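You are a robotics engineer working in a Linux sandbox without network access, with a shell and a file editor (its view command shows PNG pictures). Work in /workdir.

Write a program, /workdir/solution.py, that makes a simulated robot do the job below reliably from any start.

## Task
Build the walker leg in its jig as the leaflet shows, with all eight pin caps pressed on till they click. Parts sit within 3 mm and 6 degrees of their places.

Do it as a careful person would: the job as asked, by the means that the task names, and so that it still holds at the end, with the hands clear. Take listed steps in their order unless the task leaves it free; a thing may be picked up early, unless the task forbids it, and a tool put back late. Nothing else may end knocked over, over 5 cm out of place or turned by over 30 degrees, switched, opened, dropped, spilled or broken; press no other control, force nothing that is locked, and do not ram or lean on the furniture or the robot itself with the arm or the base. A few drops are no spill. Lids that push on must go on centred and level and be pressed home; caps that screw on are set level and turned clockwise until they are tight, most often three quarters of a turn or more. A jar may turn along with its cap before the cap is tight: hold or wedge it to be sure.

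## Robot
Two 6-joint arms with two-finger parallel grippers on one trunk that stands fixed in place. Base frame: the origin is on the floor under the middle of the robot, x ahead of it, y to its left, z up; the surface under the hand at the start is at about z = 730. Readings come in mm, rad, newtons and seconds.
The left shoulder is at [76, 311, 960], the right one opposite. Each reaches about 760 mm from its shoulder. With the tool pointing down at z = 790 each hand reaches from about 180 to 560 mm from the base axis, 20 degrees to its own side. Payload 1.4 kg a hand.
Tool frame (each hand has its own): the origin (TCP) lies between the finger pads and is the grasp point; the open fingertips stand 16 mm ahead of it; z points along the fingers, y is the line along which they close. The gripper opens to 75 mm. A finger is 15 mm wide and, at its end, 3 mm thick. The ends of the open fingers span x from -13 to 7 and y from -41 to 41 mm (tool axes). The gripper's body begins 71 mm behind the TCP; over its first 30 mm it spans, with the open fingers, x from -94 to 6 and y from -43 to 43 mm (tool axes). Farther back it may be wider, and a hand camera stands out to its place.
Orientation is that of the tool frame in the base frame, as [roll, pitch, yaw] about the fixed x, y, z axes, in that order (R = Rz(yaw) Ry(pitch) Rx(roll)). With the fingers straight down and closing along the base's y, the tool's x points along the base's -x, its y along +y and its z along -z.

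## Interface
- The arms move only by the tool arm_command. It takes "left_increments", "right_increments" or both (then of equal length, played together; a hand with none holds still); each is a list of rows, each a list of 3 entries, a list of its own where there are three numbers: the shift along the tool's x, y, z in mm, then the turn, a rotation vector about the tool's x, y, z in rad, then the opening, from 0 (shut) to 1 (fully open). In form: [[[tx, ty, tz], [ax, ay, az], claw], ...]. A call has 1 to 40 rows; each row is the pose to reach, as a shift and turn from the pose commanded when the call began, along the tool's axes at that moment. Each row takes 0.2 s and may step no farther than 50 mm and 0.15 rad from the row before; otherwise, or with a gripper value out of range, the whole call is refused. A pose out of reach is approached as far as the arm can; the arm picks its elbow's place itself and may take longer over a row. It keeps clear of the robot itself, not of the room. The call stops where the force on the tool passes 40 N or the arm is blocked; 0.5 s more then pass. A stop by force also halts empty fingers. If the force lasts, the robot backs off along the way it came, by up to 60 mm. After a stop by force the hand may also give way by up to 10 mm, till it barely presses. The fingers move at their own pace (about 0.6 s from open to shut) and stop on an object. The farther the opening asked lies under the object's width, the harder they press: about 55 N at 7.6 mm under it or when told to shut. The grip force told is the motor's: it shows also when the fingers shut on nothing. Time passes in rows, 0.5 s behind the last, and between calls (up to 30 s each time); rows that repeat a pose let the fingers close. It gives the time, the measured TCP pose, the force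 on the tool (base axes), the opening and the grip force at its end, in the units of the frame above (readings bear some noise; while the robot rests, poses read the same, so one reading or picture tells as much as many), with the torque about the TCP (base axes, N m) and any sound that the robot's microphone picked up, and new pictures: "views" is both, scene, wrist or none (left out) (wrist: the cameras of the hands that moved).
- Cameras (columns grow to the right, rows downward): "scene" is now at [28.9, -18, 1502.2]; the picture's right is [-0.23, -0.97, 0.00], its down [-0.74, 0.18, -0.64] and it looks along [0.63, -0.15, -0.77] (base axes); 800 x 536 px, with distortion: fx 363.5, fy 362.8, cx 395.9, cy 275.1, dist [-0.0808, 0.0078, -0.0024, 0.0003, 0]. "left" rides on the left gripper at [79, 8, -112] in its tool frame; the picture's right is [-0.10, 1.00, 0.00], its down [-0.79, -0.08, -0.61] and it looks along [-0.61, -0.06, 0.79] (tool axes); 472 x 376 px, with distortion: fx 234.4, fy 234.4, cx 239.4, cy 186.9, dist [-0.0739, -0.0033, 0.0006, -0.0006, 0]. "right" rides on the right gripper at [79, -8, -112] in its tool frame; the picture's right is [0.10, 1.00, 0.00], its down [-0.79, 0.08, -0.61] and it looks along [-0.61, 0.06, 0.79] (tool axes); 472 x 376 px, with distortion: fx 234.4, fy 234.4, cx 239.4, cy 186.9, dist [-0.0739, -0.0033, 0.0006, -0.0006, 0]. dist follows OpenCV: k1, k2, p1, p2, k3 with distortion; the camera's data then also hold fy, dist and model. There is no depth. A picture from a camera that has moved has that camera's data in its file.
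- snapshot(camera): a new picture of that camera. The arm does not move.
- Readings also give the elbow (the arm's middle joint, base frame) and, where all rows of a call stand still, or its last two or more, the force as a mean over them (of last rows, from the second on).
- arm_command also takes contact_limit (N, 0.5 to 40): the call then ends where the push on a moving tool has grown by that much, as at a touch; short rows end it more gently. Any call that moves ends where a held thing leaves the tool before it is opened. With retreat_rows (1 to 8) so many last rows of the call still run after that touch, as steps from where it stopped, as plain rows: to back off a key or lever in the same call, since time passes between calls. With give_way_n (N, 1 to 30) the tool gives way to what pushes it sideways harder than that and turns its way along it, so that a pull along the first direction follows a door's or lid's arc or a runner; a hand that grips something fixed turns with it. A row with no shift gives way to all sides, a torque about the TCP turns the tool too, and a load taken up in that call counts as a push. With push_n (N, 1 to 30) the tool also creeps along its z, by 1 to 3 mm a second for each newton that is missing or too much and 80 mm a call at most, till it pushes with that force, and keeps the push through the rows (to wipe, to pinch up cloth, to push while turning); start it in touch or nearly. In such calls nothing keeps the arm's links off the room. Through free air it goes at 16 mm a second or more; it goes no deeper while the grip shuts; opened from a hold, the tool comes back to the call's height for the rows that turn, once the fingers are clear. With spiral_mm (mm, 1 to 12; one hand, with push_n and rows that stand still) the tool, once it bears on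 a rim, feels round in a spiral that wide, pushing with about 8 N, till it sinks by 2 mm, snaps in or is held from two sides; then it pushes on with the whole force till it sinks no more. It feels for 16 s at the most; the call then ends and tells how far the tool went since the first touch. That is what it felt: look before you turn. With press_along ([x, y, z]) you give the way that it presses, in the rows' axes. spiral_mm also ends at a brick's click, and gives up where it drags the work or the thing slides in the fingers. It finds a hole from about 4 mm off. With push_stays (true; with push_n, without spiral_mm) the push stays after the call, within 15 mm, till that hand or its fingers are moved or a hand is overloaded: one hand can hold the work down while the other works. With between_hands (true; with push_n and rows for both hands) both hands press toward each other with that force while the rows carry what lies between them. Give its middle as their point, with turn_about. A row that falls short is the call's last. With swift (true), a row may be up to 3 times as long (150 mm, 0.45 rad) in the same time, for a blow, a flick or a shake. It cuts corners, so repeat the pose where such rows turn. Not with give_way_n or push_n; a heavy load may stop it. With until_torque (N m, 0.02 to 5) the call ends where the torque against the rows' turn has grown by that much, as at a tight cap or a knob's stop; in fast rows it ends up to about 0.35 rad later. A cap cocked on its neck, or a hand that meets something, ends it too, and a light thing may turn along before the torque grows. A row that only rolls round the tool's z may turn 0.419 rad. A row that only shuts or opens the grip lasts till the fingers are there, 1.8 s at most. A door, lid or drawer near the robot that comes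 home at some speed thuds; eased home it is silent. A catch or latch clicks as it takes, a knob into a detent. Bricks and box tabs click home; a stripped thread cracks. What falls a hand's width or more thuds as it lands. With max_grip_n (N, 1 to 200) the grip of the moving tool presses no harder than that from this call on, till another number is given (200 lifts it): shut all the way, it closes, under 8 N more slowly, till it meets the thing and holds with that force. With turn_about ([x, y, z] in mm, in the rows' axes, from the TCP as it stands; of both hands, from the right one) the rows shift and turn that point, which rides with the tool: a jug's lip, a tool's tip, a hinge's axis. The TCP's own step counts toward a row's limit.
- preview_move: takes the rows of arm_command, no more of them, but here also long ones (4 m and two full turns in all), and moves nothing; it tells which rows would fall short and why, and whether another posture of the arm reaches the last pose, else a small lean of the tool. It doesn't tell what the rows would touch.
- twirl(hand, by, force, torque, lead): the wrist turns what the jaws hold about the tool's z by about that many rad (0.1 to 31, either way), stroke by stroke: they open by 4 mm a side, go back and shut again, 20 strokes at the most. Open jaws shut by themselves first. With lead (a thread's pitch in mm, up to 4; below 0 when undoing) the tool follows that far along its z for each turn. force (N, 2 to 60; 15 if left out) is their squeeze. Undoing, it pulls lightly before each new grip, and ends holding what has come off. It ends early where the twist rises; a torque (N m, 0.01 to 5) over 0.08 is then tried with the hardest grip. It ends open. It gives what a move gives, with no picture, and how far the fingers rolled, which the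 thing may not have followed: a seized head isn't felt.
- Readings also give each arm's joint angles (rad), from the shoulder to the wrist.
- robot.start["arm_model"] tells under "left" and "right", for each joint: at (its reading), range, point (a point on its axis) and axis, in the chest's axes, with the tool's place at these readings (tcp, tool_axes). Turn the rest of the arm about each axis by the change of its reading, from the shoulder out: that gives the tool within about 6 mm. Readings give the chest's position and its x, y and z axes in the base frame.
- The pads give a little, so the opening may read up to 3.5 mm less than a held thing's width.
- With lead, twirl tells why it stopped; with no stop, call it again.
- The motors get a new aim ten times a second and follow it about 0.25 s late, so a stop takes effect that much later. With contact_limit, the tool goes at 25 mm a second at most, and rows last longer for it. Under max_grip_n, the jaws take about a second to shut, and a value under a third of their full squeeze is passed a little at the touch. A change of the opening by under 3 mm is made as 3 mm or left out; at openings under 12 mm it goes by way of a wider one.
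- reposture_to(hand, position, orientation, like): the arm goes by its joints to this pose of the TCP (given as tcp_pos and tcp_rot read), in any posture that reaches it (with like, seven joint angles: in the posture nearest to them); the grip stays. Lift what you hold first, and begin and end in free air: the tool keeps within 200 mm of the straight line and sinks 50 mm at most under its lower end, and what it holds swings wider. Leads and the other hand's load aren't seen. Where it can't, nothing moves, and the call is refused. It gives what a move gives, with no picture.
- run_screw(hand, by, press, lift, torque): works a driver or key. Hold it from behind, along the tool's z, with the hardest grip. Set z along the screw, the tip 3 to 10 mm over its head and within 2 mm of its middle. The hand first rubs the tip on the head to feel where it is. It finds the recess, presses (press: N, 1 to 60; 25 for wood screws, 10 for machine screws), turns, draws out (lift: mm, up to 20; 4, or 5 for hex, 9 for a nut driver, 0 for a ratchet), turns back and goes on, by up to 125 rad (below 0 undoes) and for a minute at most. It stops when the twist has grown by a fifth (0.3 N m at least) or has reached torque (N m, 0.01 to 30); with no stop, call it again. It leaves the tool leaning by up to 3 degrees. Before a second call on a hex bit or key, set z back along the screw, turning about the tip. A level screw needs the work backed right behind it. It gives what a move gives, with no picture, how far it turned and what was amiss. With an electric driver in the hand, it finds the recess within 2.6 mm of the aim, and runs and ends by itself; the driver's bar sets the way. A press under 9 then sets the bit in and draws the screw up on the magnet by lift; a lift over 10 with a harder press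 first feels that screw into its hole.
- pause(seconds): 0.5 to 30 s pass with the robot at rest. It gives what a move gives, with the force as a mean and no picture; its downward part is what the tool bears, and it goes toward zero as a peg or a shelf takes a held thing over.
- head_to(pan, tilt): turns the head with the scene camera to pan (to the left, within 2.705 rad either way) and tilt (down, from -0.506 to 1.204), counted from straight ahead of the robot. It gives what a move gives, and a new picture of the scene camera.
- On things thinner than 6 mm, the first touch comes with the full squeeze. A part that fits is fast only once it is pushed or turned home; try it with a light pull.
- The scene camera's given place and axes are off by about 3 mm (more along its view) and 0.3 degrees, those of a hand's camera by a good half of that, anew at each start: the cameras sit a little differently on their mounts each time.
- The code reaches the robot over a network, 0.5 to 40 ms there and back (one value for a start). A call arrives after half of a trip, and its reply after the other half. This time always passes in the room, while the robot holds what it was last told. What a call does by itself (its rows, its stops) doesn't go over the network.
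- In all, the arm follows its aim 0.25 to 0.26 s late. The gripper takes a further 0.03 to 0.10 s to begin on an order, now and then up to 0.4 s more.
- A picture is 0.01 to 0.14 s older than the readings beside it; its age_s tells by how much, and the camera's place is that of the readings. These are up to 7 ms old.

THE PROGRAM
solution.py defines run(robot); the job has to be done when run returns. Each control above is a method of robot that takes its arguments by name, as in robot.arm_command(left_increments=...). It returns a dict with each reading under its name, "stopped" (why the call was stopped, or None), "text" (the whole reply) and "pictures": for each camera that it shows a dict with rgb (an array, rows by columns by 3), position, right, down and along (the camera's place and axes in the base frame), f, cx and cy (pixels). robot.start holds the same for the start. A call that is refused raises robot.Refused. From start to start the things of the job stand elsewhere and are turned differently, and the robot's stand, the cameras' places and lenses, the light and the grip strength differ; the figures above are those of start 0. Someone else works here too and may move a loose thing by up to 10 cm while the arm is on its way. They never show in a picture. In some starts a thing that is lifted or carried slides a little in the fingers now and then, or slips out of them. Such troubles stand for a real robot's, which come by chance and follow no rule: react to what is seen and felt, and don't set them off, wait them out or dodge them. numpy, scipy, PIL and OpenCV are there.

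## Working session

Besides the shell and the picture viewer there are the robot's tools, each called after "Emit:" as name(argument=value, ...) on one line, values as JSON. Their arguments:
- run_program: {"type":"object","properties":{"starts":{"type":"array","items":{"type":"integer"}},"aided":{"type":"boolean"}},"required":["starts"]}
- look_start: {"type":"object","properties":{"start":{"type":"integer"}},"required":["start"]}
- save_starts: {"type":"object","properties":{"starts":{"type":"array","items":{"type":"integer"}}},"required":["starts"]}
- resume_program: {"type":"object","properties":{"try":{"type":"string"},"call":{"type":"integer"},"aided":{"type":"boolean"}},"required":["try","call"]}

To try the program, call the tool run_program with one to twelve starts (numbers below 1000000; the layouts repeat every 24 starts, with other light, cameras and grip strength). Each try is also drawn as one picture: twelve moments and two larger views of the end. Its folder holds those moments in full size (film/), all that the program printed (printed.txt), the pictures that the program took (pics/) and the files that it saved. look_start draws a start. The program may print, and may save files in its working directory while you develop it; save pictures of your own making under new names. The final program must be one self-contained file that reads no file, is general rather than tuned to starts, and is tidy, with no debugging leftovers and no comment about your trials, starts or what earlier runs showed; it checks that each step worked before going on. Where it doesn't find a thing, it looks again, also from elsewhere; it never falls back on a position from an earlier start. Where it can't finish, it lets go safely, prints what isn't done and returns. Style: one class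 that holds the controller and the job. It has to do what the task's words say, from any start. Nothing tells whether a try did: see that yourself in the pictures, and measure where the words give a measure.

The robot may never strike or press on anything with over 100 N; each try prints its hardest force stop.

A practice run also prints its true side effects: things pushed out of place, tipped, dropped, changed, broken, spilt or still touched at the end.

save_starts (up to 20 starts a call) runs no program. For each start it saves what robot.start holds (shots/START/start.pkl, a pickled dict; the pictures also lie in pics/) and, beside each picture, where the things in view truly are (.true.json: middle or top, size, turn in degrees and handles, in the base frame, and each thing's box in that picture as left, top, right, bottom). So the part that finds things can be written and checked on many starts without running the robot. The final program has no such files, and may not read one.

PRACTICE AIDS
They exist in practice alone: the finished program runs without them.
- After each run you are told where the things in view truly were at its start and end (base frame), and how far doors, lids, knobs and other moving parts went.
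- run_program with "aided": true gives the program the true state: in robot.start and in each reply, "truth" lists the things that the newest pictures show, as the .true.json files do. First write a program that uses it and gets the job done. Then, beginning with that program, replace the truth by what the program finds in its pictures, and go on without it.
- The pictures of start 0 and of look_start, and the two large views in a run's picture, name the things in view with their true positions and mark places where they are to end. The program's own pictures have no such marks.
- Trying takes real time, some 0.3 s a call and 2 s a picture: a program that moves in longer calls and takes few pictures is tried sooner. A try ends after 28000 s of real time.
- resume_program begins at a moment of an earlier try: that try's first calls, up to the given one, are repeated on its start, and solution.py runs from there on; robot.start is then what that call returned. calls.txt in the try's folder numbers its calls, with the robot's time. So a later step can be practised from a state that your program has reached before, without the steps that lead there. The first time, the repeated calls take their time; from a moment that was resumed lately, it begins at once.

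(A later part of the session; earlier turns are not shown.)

```bash
cd /workdir && cat src/60_arms.py src/70_seeing.py src/80_planning.py
```

```text
class Setback(Exception):
    """A step did not work out; the part has to be looked for again."""


class LegBuilder:
    """Controls both arms and does the job."""

    def __init__(self, robot):
        self.robot = robot
        self.arms = [Record(name=name, side=side, error=ERROR_MEAN.copy(), doubt=np.diag(ERROR_SPREAD ** 2), q=None,
                            lag=0.0, trail=np.zeros(6), claw=1.0, held=None, calibrated=False)
                     for name, side in (('left', 1), ('right', -1))]
        self.note(robot.start)
        for arm in self.arms:
            arm.aim = arm.q
            arm.mount = inv(forward(arm.side, arm.q)) @ make_view(robot.start['pictures'][arm.name]).T
        self.kinds, self.seats = catalogue(), seats_of_leg()
        self.built = [(SHAPES['jig'], np.eye(4))]
        self.jig, self.jig_doubt, self.board = None, np.zeros(3), None
        self.loose, self.leads, self.busy = [], [], None

    # ------------------------------------------------------------ readings

    def note(self, reply):
        """Takes in the readings of a reply."""
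        for arm in self.arms:
            read = pose(reply[arm.name + '_tcp_pos'], Rotation.from_euler('xyz', reply[arm.name + '_tcp_rot']).as_matrix())
            q = inverse(arm.side, read)
            moved = np.zeros(6) if arm.q is None else q - arm.q
            arm.lag = np.clip(arm.lag - moved[0], -SHOULDER_PLAY, SHOULDER_PLAY)
            keep = np.ones(30)
            keep[REST] = np.exp(-norm(moved) / 0.5)
            arm.error *= keep
            arm.doubt = arm.doubt * np.outer(keep, keep) + np.diag((1 - keep ** 2) * ERROR_SPREAD ** 2)
            arm.q, arm.load, arm.width = q, gravity(arm.side, q), reply[arm.name + '_gripper_width']
        return reply

    def tool(self, arm, error=None):
        """Where the tool truly is."""
        return true_tool(arm.side, arm.q + np.r_[arm.lag, np.zeros(5)], arm.error if error is None else error, arm.load)

    def camera(self, arm, error=None):
        error = arm.error if error is None else error
        return self.tool(arm, error) @ nudged(arm.mount, error[MOUNT])

    def carried(self, arm):
        return self.tool(arm) @ arm.held.grip

    # ------------------------------------------------------------ moving

    def joints(self, arm, T):
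        load = gravity(arm.side, joints_for(arm.side, T, arm.error))
        return joints_for(arm.side, T, arm.error, load) - np.r_[arm.lag, np.zeros(5)]

    def steer(self, arm, T, force=np.zeros(3), point=None):
        """The joint aim that holds the tool at T while it exerts a force at a point."""
        q = self.joints(arm, T)
        aim = inverse(arm.side, nudged(forward(arm.side, q), arm.trail))
        return aim if point is None else aim + leverage(arm.side, q, point) @ force / STIFFNESS

    def play(self, arm, steps):
        """Moves through the steps, each a joint aim and the least number of rows to get there. Gives the replies' text."""
        aims, text = [arm.aim], ''
        for goal, rows in steps:
            goal = np.clip(goal, LIMITS[0] + 0.004, LIMITS[1] - 0.004)
            path = forward(arm.side, np.linspace(aims[-1], goal, 9))
            strides = np.array([gap(A, B) for A, B in zip(path, path[1:])]) * 8
            need = max(norm(strides[:, :3]).max() / 42, norm(strides[:, 3:]).max() / 0.13, np.abs(goal - aims[-1]).max() / 0.14)
            aims += list(np.linspace(aims[-1], goal, max(rows, int(need) + 1) + 1)[1:])
        aims = np.array(aims[1:])
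        while len(aims):
            rows = inv(forward(arm.side, arm.aim)) @ forward(arm.side, aims[:40])
            turns = Rotation.from_matrix(rows[:, :3, :3]).as_rotvec()
            count = np.argmax(np.r_[norm(turns), 4] > 2.8)
            increments = [[T[:3, 3].tolist(), turn.tolist(), float(arm.claw)] for T, turn in zip(rows[:count], turns)]
            reply = self.note(self.robot.arm_command(**{arm.name + '_increments': increments}, views='none'))
            arm.aim, aims, text = aims[count - 1], aims[count:], text + reply['text']
            if reply['stopped']:
                arm.aim = arm.q
                raise Setback(reply['stopped'])
            if 'out of reach' in reply['text']:
                arm.aim = arm.q
                return text
        return text

    def move(self, arm, T, rows=1):
        arm.trail = np.zeros(6)
        self.play(arm, [(self.joints(arm, T), rows)])

    def lower(self, arm, T, height):
        """Comes down slowly to a height over T, and learns by how much the tool trails its aim."""
        goal = self.steer(arm, nudged(T, height * slant(arm.side, self.as_read(arm, T))))
        far = norm(gap(forward(arm.side, arm.aim), forward(arm.side, goal))[:3])
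        brisk = [(goal + (arm.aim - goal) * 9 / far, int(far / 14))] if far > 14 else []
        self.play(arm, brisk + [(goal, 3)])
        arm.trail = gap(forward(arm.side, arm.q), forward(arm.side, arm.aim))

    def as_read(self, arm, T):
        return forward(arm.side, self.joints(arm, T))

    def set_opening(self, arm, width, rows=3):
        arm.claw = np.clip(width / OPEN, 0, 1)
        self.play(arm, [(arm.aim, rows)])

    def travel(self, arm, T):
        """Goes up as far as need be, across and down to T."""
        def truly(q):
            return stand(arm.side, arm.error) @ forward(arm.side, q + arm.error[OFFSET] + arm.error[SAG] * arm.load)

        end, relief = self.joints(arm, T), self.relief()
        q = np.linspace(arm.q, end, int(np.abs(end - arm.q).max() / 0.1) + 2)
        line, lift = truly(q), np.zeros((len(q), 3))
        load = apply(arm.held.grip, arm.held.kind.body.hull) if arm.held else np.zeros((1, 3))
        least = min(20, *trunk_gap(line[[0, -1]]))
        for _ in range(4):
            poses = truly(q)
            room = np.minimum(np.min(hand_room(relief, poses, arm.width), 0), headroom(relief.blunt, apply(poses, load)))
            want = np.c_[np.maximum(least - trunk_gap(poses), 0), np.zeros(len(q)), np.clip(24 - room, 0, 120)]
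            if want.max() < 3:
                break
            lift += cv2.dilate(want, np.ones((5, 1), np.uint8))
            q = np.clip(joints_for(arm.side, shifted(line, lift), arm.error, arm.load), LIMITS[0] + 0.03, LIMITS[1] - 0.03)
        arm.trail = np.zeros(6)
        self.play(arm, [(aim, 1) for aim in (*q[int(lift[0, 2] == 0):], end)])
        if norm(gap(forward(arm.side, arm.q), forward(arm.side, arm.aim))[:3]) > 25:
            arm.aim = arm.q
            raise Setback('the arm did not get there')

    def park(self, arm):
        self.travel(arm, pose([250, 480 * arm.side, 980], tool_turn(0)))

    # ------------------------------------------------------------ seeing

    def look(self, arm):
        view = make_view(self.robot.snapshot(camera=arm.name)['pictures'][arm.name])
        view.T = self.camera(arm)
        mask_hand(view, self.tool(arm), arm.width)
        return view

    def standing(self):
        return [(body, self.jig @ T) for body, T in self.built]

    def sight_jig(self, arm, view, search=False):
        """Finds the jig in a hand camera's picture; learns the arm's errors from it, and how the jig has shifted."""
        others = [(arm.held.kind.body, self.carried(arm))] if arm.held else []
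        if search:
            starts = [slide(view, self.built, self.jig @ pose(R=about(2, a)), 40)[0] for a in np.radians([-6, -3, 0, 3, 6])]
            found = max((fit(view, self.built, T, belief(15, 0.1), (9, 9) + COARSE, others) for T in starts + [self.jig]), key=lambda f: f.score)
        else:
            found = fit(view, self.built, self.jig, belief(3, 0.015), (5, 4) + FINE, others)
        view.found, view.chi = found, -1  # DEBUG
        if found.score < 0.3 or found.count < 40:
            return False
        seen = inv(view.T) @ found.T

        def jig(state):
            return nudged(self.jig, np.r_[state[30:32], 0, 0, 0, state[32]])

        def miss(state):
            return gap(jig(state), self.camera(arm, state[:30]) @ seen)

        state = before = np.r_[arm.error, 0, 0, 0]
        doubt = np.diag(np.r_[np.zeros(30), self.jig_doubt])
        doubt[:30, :30] = arm.doubt
        for _ in range(3):
            r = miss(state)
            J = np.array([(miss(state + d) - r) / 1e-5 for d in 1e-5 * np.eye(33)]).T
            S = J @ doubt @ J.T + np.linalg.inv(found.info) * 1.5
            gain = doubt @ J.T @ np.linalg.inv(S)
            r = r + J @ (before - state)
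            state = before - gain @ r
        view.chi = r @ np.linalg.solve(S, r)  # DEBUG
        if r @ np.linalg.solve(S, r) > 40:
            return False
        doubt -= gain @ S @ gain.T
        arm.error, arm.doubt, self.jig, self.jig_doubt = state[:30], doubt[:30, :30], jig(state), np.diag(doubt)[30:]
        view.T = self.camera(arm)
        return True

    def vantages(self, arm, target, far):
        """Tool poses from which the hand's camera has a point in clear view from so far or farther, and a cost for each."""
        *turns, extra = grid(np.arange(24) * np.pi / 12, np.linspace(-0.4, 0.8, 7), (-0.4, -0.2, 0, 0.2, 0.4), (0, 45, 100)).T
        R = tool_turn(*turns)
        T = pose(target - R @ arm.mount[:3, 3] - (far + extra)[:, None] * (R @ SIGHT), R)
        cost = posture_cost(arm.side, arm.error, T, 0, 0.3) + ((np.arccos(-R[:, 2] @ SIGHT) - 0.45) / 0.35) ** 2
        cost += np.maximum(40 - trunk_gap(T), 0) / 10 + extra / 25
        return T, np.where(np.min(hand_room(self.relief(), T, OPEN), 0) > 22, cost, np.inf)

    def use(self, arm):
        """Makes an arm the one that works: the other goes out of the way, and its own errors are learnt."""
        if self.busy not in (None, arm):
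            self.park(self.busy)
        self.busy = arm
        if not arm.calibrated:
            self.calibrate(arm)

    def calibrate(self, arm):
        """Looks at the jig from far, then in postures that differ as much as may be."""
        centre, arm.claw, sightings = apply(self.jig, [(0, 0, 15)])[0], 1.0, 0
        T, cost = self.vantages(arm, centre, 310)
        poses = [T[cost.argmin()]]
        T, cost = self.vantages(arm, centre, 235)
        T = T[cost < cost.min() + 2.2]
        q = self.joints_of(arm, T) * [1, 1, 1, 1, 1.3, 0.45]
        chosen = [norm(q - q.mean(0)).argmin()]
        for _ in range(6):
            chosen.append(norm(q[:, None] - q[chosen]).min(1).argmax())
        for T in poses + [T[i] for i in chosen[:1] + sorted(chosen[1:], key=lambda i: q[i, 5])]:
            self.travel(arm, T)
            view = self.look(arm)
            ok = self.sight_jig(arm, view, search=True)
            sightings += ok
            self.log('cal %s %d %.2f %d chi %.0f' % (arm.name, ok, view.found.score, view.found.count, view.chi))
        arm.calibrated = sightings > 3
        if not arm.calibrated:
            raise Setback('the jig was not seen')

    def joints_of(self, arm, T):
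        return joints_for(arm.side, T, arm.error, TYPICAL_LOAD)

    # ------------------------------------------------------------ planning

    def relief(self, without=None):
        """The heights of all that is known to stand on the table, the leaflet behind the board included."""
        if self.board is None:
            return relief_of([(grid((150, 950), (-750, 750))[[0, 2, 3, 1]], BOARD + 50)])
        bodies = [(SHAPES['board'], self.board), *self.standing(), *[(thing.kind.body, thing.T) for thing in self.loose if thing is not without]]
        patches = [patch for body, T in bodies for patch in patches_of(body, T)]
        back = max(patches[0][0][:, 0].max() + 45, *[apply(thing.T, thing.kind.body.hull)[:, 0].max() + 18 for thing in self.loose], 0)
        patches += [(grid((back + rise / 5, 950), (-750, 750))[[0, 2, 3, 1]], TABLE + rise + 20) for rise in range(0, 240, 20)]
        return relief_of(patches)

    def grasp_costs(self, arm, relief, places, grasps, widths, rise, play, care=1.0):
        """For each grasp, its least cost over the places that the part may have, and the tool's pose for that."""
        T = places[:, None] @ grasps
        cost = posture_cost(arm.side, arm.error, T, rise, care)
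        cost[T[..., 2, 3] - 16 * np.abs(T[..., 2, 2]) < TABLE] = np.inf
        k = np.nonzero(np.isfinite(cost))
        cost[k] += room_cost(relief, T[k], widths[k[1]], play)
        best, each = cost.argmin(0), np.arange(len(grasps))
        return cost[best, each], T[best, each]

    def goal_costs(self, arm, relief, kind, grasps, widths):
        places = np.concatenate([self.jig @ seat @ kind.symmetries for seat in self.open_seats(kind.name)])
        return self.grasp_costs(arm, relief, shifted(places, (SOLE_PROUD if kind.name == 'sole' else 0) * Z), grasps, widths, 45, 10, 1.5)

    def spots(self, relief, kind):
        """Poses on the board, in several turns, round which there is room for a part."""
        flat = np.uint8(np.abs(relief.sharp - BOARD) < 0.5)
        room = cv2.distanceTransform(flat, cv2.DIST_L2, 3)
        p = grid(np.arange(260, 620, 20), np.arange(-340, 341, 20), [BOARD])
        room = at(room, relief_pixels(p))
        p = p[room > min(kind.radius + (35 if kind.name == 'cap' else 14), room.max() - 4)]
        return pose(p[::len(p) // 30 + 1, None], about(2, np.arange(24) * np.pi / 12)).reshape(-1, 4, 4)

    def route(self, kind, holds, relief):
        """Chooses among the holds (arm, grasps, widths, costs) and says where the part goes next.

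        Gives the arm, the number of the grasp, the part's next place and whether that is its seat.
        """
        best = Record(cost=np.inf)
        for arm, grasps, widths, costs in holds:
            cost, T = self.goal_costs(arm, relief, kind, grasps, widths)
            i = (cost + costs).argmin()
            if cost[i] + costs[i] < best.cost:
                best = Record(cost=cost[i] + costs[i], arm=arm, index=i, place=T[i] @ inv(grasps[i]), seat=True)
        if best.cost < REGRASP_COST + min(hold[3].min() for hold in holds):
            return best
        spots = self.spots(relief, kind)
        finals = [(arm, kind.costs + self.goal_costs(arm, relief, kind, kind.grasps, kind.widths)[0]) for arm in self.arms]

        def at_spots(arm, attitude, grasps, widths, costs, play):
            """The cheapest grasp at each spot, and its cost."""
            costs = costs + room_cost(FLAT, attitude @ grasps, widths, play)
            few = cheapest_of_each_turn(grasps, costs)
            if not len(few):
                return np.zeros(len(spots), int), np.full(len(spots), np.inf)
            cost = posture_cost(arm.side, arm.error, spots[:, None] @ (attitude @ grasps[few]), 45) + costs[few]
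            return few[cost.argmin(1)], cost.min(1)

        onward = {}
        for release, rest, penalty in kind.lays:
            key = rest.tobytes()
            if key not in onward:
                ahead = np.min([at_spots(arm, rest @ S, kind.grasps, kind.widths, costs, 18)[1]
                                for arm, costs in finals for S in kind.symmetries[:1 if kind.name == 'cap' else None]], 0)
                onward[key] = np.minimum(ahead, 30 + 10 * (rest[2, 2] == 0) + norm(spots[:, :2, 3] - [380, 0]) / 50)
            for arm, grasps, widths, costs in holds:
                raised = shifted(release, 1.5 * Z)
                index, cost = at_spots(arm, raised, grasps, widths, costs, 7)
                cost += onward[key] + penalty + REGRASP_COST
                for j in np.argsort(cost)[:40]:
                    if cost[j] >= best.cost:
                        break
                    if np.isfinite(room_cost(relief, spots[j] @ raised @ grasps[index[j]], widths[index[j]], 7)):
                        best = Record(cost=cost[j], arm=arm, index=index[j], place=spots[j] @ raised, seat=False)
        return best if best.cost < np.inf else None

    def plan_pick(self, thing, arms):
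        kind, relief, holds, tools = thing.kind, self.relief(thing), [], {}
        for arm in arms:
            cost, T = self.grasp_costs(arm, relief, thing.T @ kind.symmetries, kind.grasps, kind.widths, 40, 14)
            k = np.flatnonzero(np.isfinite(cost))
            if len(k):
                holds.append((arm, kind.grasps[k], kind.widths[k], cost[k] + kind.costs[k] + 0.7 * (arm is not self.busy)))
                tools[arm.name] = T[k], kind.widths[k], kind.grasps[k]
        plan = self.route(kind, holds, relief) if holds else None
        if plan:
            plan.tool, plan.width, plan.grasp = (a[plan.index] for a in tools[plan.arm.name])
        return plan

    def open_seats(self, name):
        return [seat.T for seat in self.seats if seat.name == name and not seat.filled]
```

```bash
cd /workdir && cat src/90_steps.py dev/harness.py dev/x2.py dev/x4.py dev/mock.py dev/m.py dev/lib.py; grep -n "def check_grip" -A30 src_old_ctx3/70_seeing.py
```

```text
    # ------------------------------------------------------------ handling

    def bear(self, arm, steps, point=(0, 0, 0)):
        """Takes the held part through steps of (its pose, the force that it exerts at a point of it, rows)."""
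        back = inv(arm.held.grip)
        return self.play(arm, [(self.steer(arm, T @ back, np.array(force, float), apply(T, [point])[0]), rows) for T, force, rows in steps])

    def pick(self, thing, plan):
        arm, kind = plan.arm, thing.kind
        body, inner = [(kind.body, np.eye(4))], inv(thing.T) @ plan.tool
        arm.claw = 1.0
        self.travel(arm, nudged(plan.tool, 45 * slant(arm.side, self.as_read(arm, plan.tool))))
        thing.T = fit(self.look(arm), body, thing.T, belief((6, 6, 1), (0.01, 0.01, 0.01 if kind.name == 'cap' else 0.1)), COARSE).T
        arm.claw = min(1.0, (plan.width + 18) / OPEN)
        self.lower(arm, thing.T @ inner, 14)
        thing.T = fit(self.look(arm), body, thing.T, belief((2, 2, 1), 0.01)).T
        self.lower(arm, thing.T @ inner, 0)
        self.log('pick', gap(thing.T @ inner, self.tool(arm)))
        grip = inv(self.tool(arm)) @ thing.T
        self.set_opening(arm, 0, 5)
        grip[1, 3] = inv(inner)[1, 3]
        arm.held = Record(kind=kind, grip=grip, width=plan.width)
        self.loose = [t for t in self.loose if t is not thing]
        self.move(arm, shifted(self.tool(arm), 40 * Z))
        self.check_grip(arm, self.look(arm))

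    def release(self, arm):
        """Takes the load off the part, opens the fingers and lifts them clear."""
        self.play(arm, [(arm.q, 2)])
        self.set_opening(arm, arm.held.width + 14)
        arm.held = None
        self.move(arm, shifted(self.tool(arm), 50 * Z), 4)

    def insert(self, arm, seat):
        """Seat: the held part's pose in the jig's frame once it is in."""
        entry, held = ENTRIES[arm.held.kind.name], arm.held
        first = shifted(seat, entry.depth * Z)
        if entry.low:
            corner, toward = apply(first, [entry.low])[0], unit(seat[:3, :3] @ entry.toward)
            first = pose(corner - 3.2 * toward, rot(seat[:3, :3] @ entry.lean)) @ pose(-corner) @ first
        tool = self.jig @ first @ inv(held.grip)
        self.travel(arm, nudged(tool, 38 * slant(arm.side, self.as_read(arm, tool))))
        for height in (13, 5):
            self.lower(arm, self.jig @ first @ inv(held.grip), height)
            self.log('hover %d' % height, gap(self.jig @ first, self.carried(arm)))
            view = self.look(arm)
            ok = self.sight_jig(arm, view)
            found = self.check_grip(arm, view)
            self.log('  seen %s %.2f %.2f' % (ok, view.found.score, found.score), gap(self.jig @ first, self.carried(arm)))
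        first, home = self.jig @ first, self.jig @ seat
        if entry.low:
            side = self.jig[:3, :3] @ toward
            inside = shifted(first, 3.5 * side - 3.5 * Z)
            level = shifted(home, max(entry.depth - 9, 0) * Z)
            steps = [(shifted(first, -3 * Z), 0 * Z, 3), (shifted(first, -3 * Z), -1.5 * Z, 2), (inside, 2.5 * side - 1.5 * Z, 5), (inside, 2.5 * side - 1.5 * Z, 1),
                     (level, 1.5 * side - 3 * Z, 5), (level, -entry.push * Z, 4), (level, -entry.push * Z, 1), (level, -1.5 * Z, 3)]
            text = self.bear(arm, steps, entry.low)
        else:
            touch = shifted(first, -2 * Z)
            steps = [(touch, 0 * Z, 3), (touch, -1.5 * Z, 2)] + [(shifted(first, -4 * Z), 1.0 * d - 2 * Z, 2) for d in (X, Y, -X, -Y)]
            steps += [(home, -3 * Z, 3), (home, -3 * Z, 1)]
            text = self.bear(arm, steps)
            self.log('light', gap(home, self.carried(arm)))
            text = self.bear(arm, [(home, -entry.push * Z, 6), (home, -entry.push * Z, 2), (home, -1.5 * Z, 4)])
        self.jig_doubt = self.jig_doubt + [0.5, 0.5, 1e-5]
        self.log('pressed %s' % [l for l in text.split('\n') if 'sound' in l or 'click' in l], gap(home, self.carried(arm)))
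        view = self.look(arm)
        ok = self.sight_jig(arm, view)
        found = self.check_grip(arm, view)
        self.log('  seen %s %.2f %.2f' % (ok, view.found.score, found.score), gap(home, self.carried(arm)), view, arm)


import pickle, time, traceback, os
np.set_printoptions(suppress=True, precision=2, linewidth=170)
def show(d): return '[%.1f %.1f %.1f|%.2f %.2f %.2f]' % (*d[:3], *np.degrees(d[3:]))
class Logged:
    def __init__(s, robot): s.r = robot; s.start = robot.start; s.Refused = robot.Refused; s.log = [('start', {}, robot.start)]
    def __getattr__(s, name):
        def f(**k):
            r = getattr(s.r, name)(**k); s.log.append((name, k, r)); return r
        return f
    def save(s): pickle.dump(s.log, open('log.pkl', 'wb'))
def truth(robot, name): 
    return [pose([*t['centre'][:2], t['foot_top_z'][0]], about(2, np.radians(t['yaw']))) for t in robot.start['truth'] if t['name'] == name]
def overlay(view, bodies, others=(), sc=3, name=None):
    im = cv2.resize((255 * (view.rgb[..., ::-1] / 255.) ** .7).astype(np.uint8), None, fx=sc, fy=sc, interpolation=cv2.INTER_CUBIC)
    for i, b in enumerate(bodies):
        e = seen_edges(view, [b], [o for o in bodies if o is not b])
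        for x, y in (project(view, e[:, :3]) + .5) * sc - .5: cv2.circle(im, (int(x * 16), int(y * 16)), 12, (255, 0, 255), -1, cv2.LINE_AA, 4)
    if name: cv2.imwrite(name + '.jpg', im[:270 * sc])
    return im
NAME={'hip block':'hip','knee block':'knee','foot block':'foot','foot sole':'sole','thigh link':'thigh','shin link':'shin','pin cap':'cap'}
def _log(self, tag, d=None, view=None, arm=None):
    with open('dbg.txt', 'a') as f: print(len(self.robot.log) - 1, tag, '' if d is None else show(d), file=f)
    if view is not None: overlay(view, self.standing() + ([(arm.held.kind.body, self.carried(arm))] if arm and arm.held else []), name='o%d' % (len(self.robot.log) - 1))
if 'LegBuilder' in globals(): LegBuilder.log = _log
NAME={'hip block':'hip','knee block':'knee','foot block':'foot','foot sole':'sole','thigh link':'thigh','shin link':'shin','pin cap':'cap'}
def _log(self, tag, d=None, view=None, arm=None):
    print(' ', len(self.robot.log) - 1, tag, '' if d is None else show(d))
    if view is not None: overlay(view, self.standing() + ([(arm.held.kind.body, self.carried(arm))] if arm and arm.held else []), name='o%d' % (len(self.robot.log) - 1))
LegBuilder.log = _log
def run(robot):
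    robot = Logged(robot); b = LegBuilder(robot); K = b.kinds
    try:
        b.jig = truth(robot, 'leg jig')[0]; b.board = b.jig @ pose([-2, 38, 0]); jig0 = b.jig
        for n, k in NAME.items():
            for T in truth(robot, n):
                p = apply(T, K[k].body.hull); b.loose.append(Record(kind=K[k], T=T, ring=convex(p[:, :2]), top=p[:, 2].max()))
        for a in b.arms: b.park(a)
        for a in b.arms[::-1]: b.calibrate(a); b.park(a)
        for seat in b.seats[:13]:
            plans = [(b.plan_pick(t, b.arms), t) for t in b.loose if t.kind.name == seat.name]
            plan, thing = min([p for p in plans if p[0]], key=lambda p: p[0].cost + 20 * (not p[0].seat))
            print(len(robot.log), seat.name, plan.arm.name, plan.seat, '%.1f' % plan.cost, 'lean %.0f' % np.degrees(np.arccos(-plan.tool[2, 2])))
            arm = plan.arm
            if b.busy and b.busy is not arm: b.park(b.busy)
            b.busy = arm
            try:
                b.pick(thing, plan)
                if not plan.seat:
                    T = plan.place @ inv(arm.held.grip); b.travel(arm, shifted(T, 35 * Z)); b.lower(arm, T, 10); b.lower(arm, T, -2); P = b.carried(arm); b.release(arm)
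                    P = fit(b.look(arm), [(thing.kind.body, np.eye(4))], P, belief(3, .05), COARSE).T; p = apply(P, thing.kind.body.hull)
                    thing = Record(kind=thing.kind, T=P, ring=convex(p[:, :2]), top=p[:, 2].max()); b.loose.append(thing)
                    plan = b.plan_pick(thing, b.arms); print('  again', plan.arm.name, plan.seat, '%.1f' % plan.cost)
                    if plan.arm is not arm: b.park(arm)
                    arm = b.busy = plan.arm; b.pick(thing, plan)
                kind = thing.kind; held = arm.held
                plan = b.route(kind, [(arm, inv(held.grip)[None], np.array([held.width]), np.array([-50.]))], b.relief())
                seat = min([s for s in b.seats if s.name == seat.name and not s.filled], key=lambda s: norm((b.jig @ s.T)[:2, 3] - plan.place[:2, 3]))
                place = shifted(inv(b.jig) @ plan.place, -SOLE_PROUD * Z * (seat.name == 'sole'))
                print('  lean at seat %.0f' % np.degrees(np.arccos(-(plan.place @ inv(held.grip))[2, 2])), plan.seat, '%.1f' % (plan.cost + 50))
                b.insert(arm, place); P = b.carried(arm); b.release(arm)
                view = b.look(arm); b.sight_jig(arm, view)
                found = fit(view, [(kind.body, np.eye(4))], b.jig @ place, belief(3, 0.03), (5, 4) + FINE, b.standing())
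                seat.filled = True; b.built.append((kind.body, place))
                b.log('RESULT %.2f jig %s' % (found.score, show(gap(jig0, b.jig))), gap(b.jig @ place, found.T), view)
            except Setback as e:
                print('SETBACK', e); break
    except Exception: traceback.print_exc()
    robot.save(); print('.\n' * 1)
def run(robot):
    robot = Logged(robot); b = LegBuilder(robot); K = b.kinds; data = []
    try:
        for a in b.arms: b.park(a)
        r = robot.head_to(pan=0.0, tilt=1.05); view = make_view(r['pictures']['scene']); tr = r.get('truth') or robot.start['truth']
        b.board = find_board(view); b.jig = find_jig(view, b.board, b.built)
        data.append(dict(view=view, board=b.board, jig=b.jig, truth=tr))
        leads = find_leads(view, CELLS, b.board, b.standing(), list(K))
        spots = [np.array(t['centre'][:2]) for t in tr if t['name'] in NAME] + [l.xy for l in leads if l.name == 'cap' and l.score > .45 and beyond(b.board, BOARD_SIZE, l.xy).max() < 60]
        done = []
        for a in b.arms:
            b.use(a)
            for xy in sorted([p for p in spots if (p[1] > 0) == (a.side > 0)], key=lambda p: np.arctan2((p - b.jig[:2, 3])[1], (p - b.jig[:2, 3])[0])):
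                if any(norm(xy - p) < 50 for p in done): continue
                T, cost = b.vantages(a, np.r_[xy, BOARD + 5], 205)
                cost = cost + 0.4 * np.abs(b.joints_of(a, T) - a.q).max(1)
                if not np.isfinite(cost.min()): print('NO VANTAGE', xy); continue
                try: b.travel(a, T[cost.argmin()])
                except Setback as e: print('SETBACK', e, xy)
                r = robot.snapshot(camera=a.name); view = make_view(r['pictures'][a.name]); view.T = b.camera(a); mask_hand(view, b.tool(a), a.width)
                before = view.T; ok = b.sight_jig(a, view); done.append(xy)
                b.log('see %s cost %.1f jig %d %.2f %d chi %.0f' % (xy, cost.min(), ok, view.found.score, view.found.count, view.chi), gap(before, view.T))
                view.image = view.maps = None
                data.append(dict(view=view, xy=xy, jig=b.jig, truth=r.get('truth'), arm=a.name))
    except Exception: traceback.print_exc()
    pickle.dump([{k: (vars(v) if k == 'view' else v) for k, v in d.items()} for d in data], open('data.pkl', 'wb')); robot.save(); print('.\n' * 30)
"""Offline stand-in for the robot: ideal kinematics, flat-shaded pictures, snap physics.  usage: exec after solution.py"""
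import json, pickle
COL={'jig':(70,72,76),'hip':(225,225,220),'knee':(220,190,40),'foot':(225,110,35),'sole':(62,64,68),'thigh':(190,35,30),'shin':(35,90,200),'cap':(22,22,24)}
TN={'hip block':'hip','knee block':'knee','foot block':'foot','foot sole':'sole','thigh link':'thigh','shin link':'shin','pin cap':'cap'}
def render(view, things, board):
    S=2; H,W=view.rgb.shape[:2]; im=np.full((H*S,W*S,3),(150,152,160),np.uint8); eye=view.T[:3,3]; L=unit(np.array([.4,.3,1.]))
    def poly(rings,col):
        P=[along(np.vstack([r,r[:1]]),25) for r in rings]
        if min(((p-eye)@view.T[:3,2]).min() for p in P)<5:
            P=[p[(p-eye)@view.T[:3,2]>5] for p in P]
            if min(map(len,P))<3: return
        cv2.fillPoly(im,[np.round(np.clip((project(view,p)+.5)*S-.5,-8000,8000)*16).astype(np.int32) for p in P],tuple(map(float,col)),shift=4)
    def body(walls,T,col,floor=None):
        e=apply(inv(T),[eye])[0]
        for A,B,lo,hi in sorted(walls,key=lambda w:w[3]*np.sign(e[2])):
            n=np.cross(np.c_[unit(B-A),np.zeros(len(A))],Z)
            for i in np.argsort(-norm((A+B)/2-e[:2])):
                if n[i,:2]@(e[:2]-A[i])>0: poly([apply(T,[(*A[i],lo),(*B[i],lo),(*B[i],hi),(*A[i],hi)])],np.array(col)*(.55+.3*(T[:3,:3]@n[i])@L))
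            rings=np.split(A,np.flatnonzero(norm(B[:-1]-A[1:])>1e-9)+1); z=hi if e[2]>hi else lo if e[2]<lo else None
            if z is not None: poly([apply(T,np.c_[r,np.full(len(r),z)]) for r in rings],np.array(floor if floor and lo==0 else col)*(.7+.3*abs(T[:3,2]@L)))
    r=rounded(*BOARD_SIZE/2,1); body([(r,np.roll(r,-1,0),-12,0)],board,(60,100,75))
    for t in sorted(things,key=lambda t:(t.name!='jig',round((t.T[2,3])/4),-norm(t.T[:3,3]-eye))): body(SHAPES[t.name].walls,t.T,COL[t.name],(130,130,135) if t.name=='jig' else None)
    im=cv2.GaussianBlur(cv2.resize(im,(W,H),interpolation=cv2.INTER_AREA),(0,0),.6)
    return np.clip(im+np.random.normal(0,1.5,im.shape),0,255).astype(np.uint8)
class Mock:
    class Refused(Exception): pass
    def __init__(s,n,things=None,board=None):
        s.start=st=pickle.load(open(f'/workdir/shots/{n}/start.pkl','rb')); s.t=0; s.calls=0; s.pics=0
        tr=json.load(open(f'/workdir/shots/{n}/pics/000_scene.true.json'))['things']; st['truth']=tr
        P=lambda t: pose([*t['centre'][:2],t['foot_top_z'][0]],about(2,np.radians(t['yaw'])))
        s.jig=[P(t) for t in tr if t['name']=='leg jig'][0]
        s.board=board if board is not None else pose(s.jig[:3,3]+[38,2,0],about(2,-np.pi/2))
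        s.things=[Record(name='jig',T=s.jig)]+(things or [Record(name=TN[t['name']],T=P(t)) for t in tr if t['name'] in TN])
        s.h={}
        for h,side in(('left',1),('right',-1)):
            T=pose(st[h+'_tcp_pos'],Rotation.from_euler('xyz',st[h+'_tcp_rot']).as_matrix()); q=inverse(side,T)
            s.h[h]=Record(side=side,cmd=T,q=q,w=75.,held=None,mount=inv(T)@make_view(st['pictures'][h]).T)
        s.seats=seats_of_leg(); s.head=st['head pan, tilt']; s.scene=dict(st['pictures']['scene'])
    def true(s,a): return true_tool(a.side,a.q,ERROR_MEAN,gravity(a.side,a.q))
    def reply(s,text='',pics={}):
        r={'t':s.t,'stopped':None,'text':text,'pictures':pics,'head pan, tilt':s.head}
        for h,a in s.h.items():
            T=forward(a.side,a.q); r[h+'_tcp_pos']=T[:3,3].tolist(); r[h+'_tcp_rot']=Rotation.from_matrix(T[:3,:3]).as_euler('xyz').tolist(); r[h+'_gripper_width']=a.w; r[h+'_grasp_force']=54.*(a.held is not None)
        return r
    def snapshot(s,camera):
        s.pics+=1; p=dict(s.scene if camera=='scene' else s.start['pictures'][camera]); v=make_view(p)
        if camera!='scene': a=s.h[camera]; v.T=s.true(a)@a.mount
        p['rgb']=render(v,s.things,s.board); return s.reply(pics={camera:p})
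    def head_to(s,pan,tilt):
        T=make_view(s.scene).T; R=about(2,pan)@about(1,tilt-s.head[1])@about(2,-s.head[0])@T[:3,:3]; s.head=[pan,tilt]
        s.scene.update(right=R[:,0],down=R[:,1],along=R[:,2]); return s.snapshot('scene')
    def preview_move(s,**k): return s.reply()
    def arm_command(s,views=None,**k):
        s.calls+=1; text=''
        for h,a in s.h.items():
            rows=k.get(h+'_increments')
            if not rows: continue
            assert len(rows)<=40; last=np.eye(4); s.t+=.2*len(rows)+.5
            for i,(p,v,c) in enumerate(rows):
                T=pose(p,rot(v)); d=gap(last,T); last=T; assert type(c) is float and 0<=c<=1
                if norm(d[:3])>50 or norm(d[3:])>.15: raise s.Refused('row %d'%i)
                q=inverse(a.side,a.cmd@T)
                if reach_margin(q)<0: text+='out of reach'; print('MOCK out of reach',q)
                elif trunk_gap(a.cmd@T)<-8 and c>0: print('MOCK trunk',trunk_gap(a.cmd@T))
            a.cmd=a.cmd@T; a.q=inverse(a.side,a.cmd); tool=s.true(a)
            if a.held is None and c*75<a.w-1:
                for t in s.things[1:]:
                    y=np.linspace(-37,37,149); pts=apply(inv(t.T)@tool,grid([-3,1,5],y,[6,10,14])); hit=inside(SHAPES[t.name],pts,0.0).reshape(3,-1,3).any((0,2))&(abs(y)<a.w/2)
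                    if hit.any() and c*75<np.ptp(y[hit]):
                        a.w=np.ptp(y[hit])-.5; t.T=shifted(t.T,-tool[:3,1]*(y[hit].max()+y[hit].min())/2); a.held=t; a.grip=inv(tool)@t.T; break
            if a.held is not None:
                t=a.held; P=tool@a.grip; Q=None
                for seat in s.seats:
                    for S in (KINDS[t.name].symmetries if seat.name==t.name else ()):
                        d=gap(s.jig@seat.T@S,P)
                        if norm(d[:2])<4 and d[2]<(SOLE_PROUD if t.name=='sole' else 1) and norm(d[3:])<.14 and c==0 and not seat.filled: Q=s.jig@seat.T@S; a.seat=seat
                if Q is not None: text+='sound: a click'*(t.name=='cap'); a.home=Q; P=shifted(Q,7*Z*(t.name=='sole'))
                else:
                    pts=apply(P,SHAPES[t.name].hull); on=(abs(apply(inv(s.board),pts)[:,:2])<BOARD_SIZE/2).all(1); P=shifted(P,max(0,(np.where(on,BOARD,TABLE)-pts[:,2]).max())*Z)
                if c*75>a.w+2:
                    if getattr(a,'home',None) is not None and norm(a.home[:3,3]-P[:3,3])<14: t.T=a.home; a.seat.filled=True
                    else:
                        k_=KINDS[t.name]; R=max([r@S for r in k_.rests[:1]+[l[1] for l in k_.lays] for S in k_.symmetries],key=lambda r:r[2,:3]@P[2,:3])
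                        u=np.cross(P[:3,:3]@R[2,:3],Z); Rn=rot(u/max(norm(u),1e-9)*np.arcsin(min(1,norm(u))))@P[:3,:3]; m=apply(P,[k_.centre])[0]
                        t.T=shifted(resting(SHAPES[t.name],Rn),[m[0],m[1],BOARD])
                    a.held=a.home=None
                else:
                    t.T=P; T=P@inv(a.grip); a.q=joints_for(a.side,T,ERROR_MEAN,gravity(a.side,a.q))
            if a.held is None: a.w=c*75
        return s.reply(text)
import sys,os,time; os.makedirs('/tmp/mock',exist_ok=True); src=open('/workdir/solution.py').read(); os.chdir('/tmp/mock')
exec(compile(src,'/workdir/solution.py','exec')); exec(compile(open('/workdir/dev/mock.py').read(),'/workdir/dev/mock.py','exec')); KINDS=catalogue()
for n in sys.argv[1:]:
    t0=time.time(); m=Mock(int(n)); run(m); print('MOCK',n,'filled',sum(s.filled for s in m.seats),'calls',m.calls,'pics',m.pics,'t %.0f cpu %.0f'%(m.t,time.time()-t0))
import sys,pickle,time,glob;sys.path.insert(0,'/workdir/dev')
from rect import load
from eng import sheet
from plot import scatter
exec(''.join(open(f).read() for f in sorted(glob.glob('/workdir/src/[0-9]*.py'))))
exec(open('/workdir/dev/harness.py').read())
def readT(r,h): return pose(r[h+'_tcp_pos'],Rotation.from_euler('xyz',r[h+'_tcp_rot']).as_matrix())
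64:    def check_grip(self, arm, view):
65-        """Finds how the part sits in the fingers."""
66-        tool, held = self.tool(arm), arm.held
67-        found = fit(view, [(held.kind.body, np.eye(4))], tool @ held.grip, belief((1, 2, 1), (0.01, 0.02, 0.02), tool[:3, :3]), (5, 4) + FINE, self.standing())
68-        held.grip = inv(tool) @ found.T
69-        return found
```

```bash
cd /workdir && ls runs | tail -30; ls runs/017*; cat runs/017_start1/printed.txt 2>/dev/null | head -120; cat dev/ds.py dev/t_id.py dev/e_id.py dev/s_id.py dev/id.sh
```

```text
003_start2
004_start0
005_start14
006_start22
007_start1
008_start1
009_start1
010_start1
011_start5
012_start5
013_start1
013_start5
014_start5
015_start1
015_start5
016_start5
017_start5
018_start0
018_start12
018_start17
018_start2
018_start20
018_start21
018_start22
018_start3
018_start6
018_start7
018_start8
018_start9
calls.txt
film
film.png
log.pkl
o102.jpg
o106.jpg
o123.jpg
o127.jpg
o143.jpg
o147.jpg
o164.jpg
o168.jpg
o184.jpg
o188.jpg
o204.jpg
o208.jpg
o224.jpg
o228.jpg
o244.jpg
o248.jpg
o264.jpg
o268.jpg
o284.jpg
o288.jpg
o44.jpg
o48.jpg
o63.jpg
o67.jpg
o83.jpg
o87.jpg
pics
printed.txt
solution.py
exec(open('/workdir/dev/lib.py').read())
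K=catalogue()
def dataset(n,run='018'):
    D=pickle.load(open(f'/workdir/runs/{run}_start{n}/data.pkl','rb')); tr={}
    for d in D:
        v=d['view']=Record(**d['view']); v.image=heightened(v.rgb); v.maps=None
        for t in d['truth'] or []: tr.setdefault((t['name'],round(t['centre'][0]/8),round(t['centre'][1]/8)),t)
    T=[]
    for t in tr.values():
        if t['name'] in NAME and not any(u.name==NAME[t['name']] and norm(u.c-t['centre'])<6 for u in T): T.append(Record(name=NAME[t['name']],c=np.array(t['centre']),yaw=t['yaw'],tilt=t['tilt'],z=t['foot_top_z'][0]))
    j=[t for t in tr.values() if t['name']=='leg jig'][0]; Jt=pose([*j['centre'][:2],742],about(2,np.radians(j['yaw'])))
    off=D[0]['jig']@inv(Jt)
    for t in T: t.c=apply(off,[t.c])[0]
    return D,T
STARTS=[0,2,3,6,7,8,9,12,17,20,21,22]
exec(open('/workdir/dev/ds.py').read())
cv2.setNumThreads(1)
R=[]
for n in map(int,sys.argv[2:]):
    D,T=dataset(n); B=D[0]['board']
    for i,d in enumerate(D[1:],1):
        v=d['view']; t0=time.time(); st=[(SHAPES['jig'],d['jig'])]
        b=fit(v,[(SHAPES['board'],np.eye(4))],B,belief((5,5,1),(.002,.002,.008)),COARSE,st); Bv=levelled(b.T,BOARD) if b.score>.3 else B
        L=[l for l in find_leads(v,window(Bv,d['xy'],190),Bv,st,list(K)) if norm(l.xy-d['xy'])<100 and l.score>.25]; t1=time.time()
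        for l in L:
            k=K[l.name]; F=identify(v,k,l.xy,k.rests[:1] if l.name in('hip','knee','foot') else k.rests,[(Bv,BOARD_SIZE,BOARD,TABLE)],st)
            R.append(dict(n=n,i=i,name=l.name,xy=l.xy,lead=l.score,board=Bv,bscore=b.score,F=[dict(T=f.T,score=f.merit,edges=f.score,ar=f.all_round,colour=f.colour,count=f.count,key=f.key,rest=f.rest,stats=f.stats,misfit=f.misfit) for f in F]))
        if 0: print(n,len(L),'%.1f %.1f'%(t1-t0,time.time()-t1),flush=True)
pickle.dump(R,open(sys.argv[1],'wb'))
exec(open('/workdir/dev/ds.py').read())
R=pickle.load(open('/tmp/id1.pkl','rb'))+pickle.load(open('/tmp/id2.pkl','rb'))
DS={n:dataset(n) for n in STARTS}
def ok(k,T,t):
    p=apply(T,k.body.hull); c=apply(T,[(0,0,k.body.hull[:,2].max()/2)])[0]; tilt=np.degrees(np.arccos(np.clip(T[2,2],-1,1)))
    dy=(np.degrees(np.arctan2(T[1,0],T[0,0]))-t.yaw+180)%360-180
    tt=t.tilt
    if k.name in('knee','thigh','shin'): dy=(dy+90)%180-90
    if k.name in('thigh','shin'): tt=min(tt,180-tt); tilt=min(tilt,180-tilt)
    if k.name=='cap' or (k.name=='sole' and tt>60): dy=0
    return np.r_[c-t.c,dy,tilt-tt]
def good(e): return norm(e[:2])<9 and abs(e[2])<6 and abs(e[3])<7 and abs(e[4])<9
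if __name__=='__main__':
  for name in K:
    k=K[name]; TP=[];FP=[];miss=[];wrong=[];E=[]
    for n,(D,T) in DS.items():
        for i,d in enumerate(D[1:],1):
            rs=[r for r in R if(r['n'],r['i'],r['name'])==(n,i,name) and r['F']]; used=set()
            for t in [t for t in T if t.name==name]:
                near=[r for r in rs if norm(apply(r['F'][0]['T'],[k.centre])[0][:2]-t.c[:2])<(14 if name=='cap' else 40)]; used|={id(r) for r in near}
                if norm(t.c[:2]-d['xy'])>70 or not at(d['view'].free,project(d['view'],t.c[None]))[0]: continue
                if not near: miss.append((n,i)); continue
                f=max([r['F'][0] for r in near],key=lambda f:f['score']); e=ok(k,f['T'],t)
                if good(e): TP.append((round(f['score'],2),n,i)); E.append(e)
                else: wrong.append('(%d,%d %.2f %s)'%(n,i,f['score'],e.round().astype(int)))
            FP+=[(round(r['F'][0]['score'],2),n,i,*r['xy'].round().astype(int)) for r in rs if id(r) not in used]
    TP.sort(); FP.sort(reverse=True); fmt=lambda L:' '.join('/'.join(map(str,x)) for x in L)
    if name=='cap':
        import collections
        for n,(D,T) in DS.items():
            if sum(t.name=='cap' for t in T)<8:
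                c=[f for f in FP if f[1]==n][:1]
                if c: FP=[f for f in FP if not(f[1]==n and np.hypot(f[3]-c[0][3],f[4]-c[0][4])<15)]
    print(name,len(TP),'med %.2f'%TP[len(TP)//2][0],'low',fmt(TP[:4]),'rms',np.sqrt((np.array(E)**2).mean(0)).round(1),'\n  miss',miss,'\n  wrong',len(wrong),' '.join(wrong[:12]),'\n  false',fmt(FP[:6]))
exec(open('/workdir/dev/e_id.py').read().replace("__name__=='__main__'","0"))
print('lighter 10,50,90 | greener 50,85 | warmer 15,50,85 | outer-inner15 | edges allround lead')
for name in ('hip','sole','cap'):
    k=K[name]; A=[];F=[]
    for r in R:
        if r['name']!=name or not r['F'] or r['F'][0]['stats'] is None: continue
        f=r['F'][0]; D,T=DS[r['n']]; row=[*f['stats'],f['edges'],f['ar'],r['lead']]
        es=[ok(k,f['T'],t) for t in T if t.name==name]
        if any(good(e) for e in es): A.append(row)
        elif f['score']>.42 and not any(norm(e[:2])<14 for e in es): F.append((f['score'],r['n'],r['i'],row))
    A=np.array(A); print(name,len(A),len(F))
    for q in (0,5,50,95,100): print(' %3d'%q,np.percentile(A,q,0))
    for s,n,i,row in sorted(F,key=lambda x:-x[0])[:(14 if name=='sole' else 5)]: print('  F %.2f %d,%d'%(s,n,i),np.array(row))
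export OMP_NUM_THREADS=1 OPENBLAS_NUM_THREADS=1; cd /workdir; python3 dev/t_id.py /tmp/id1.pkl 0 2 3 6 7 8 & python3 dev/t_id.py /tmp/id2.pkl 9 12 17 20 21 22; wait; python3 dev/e_id.py
```

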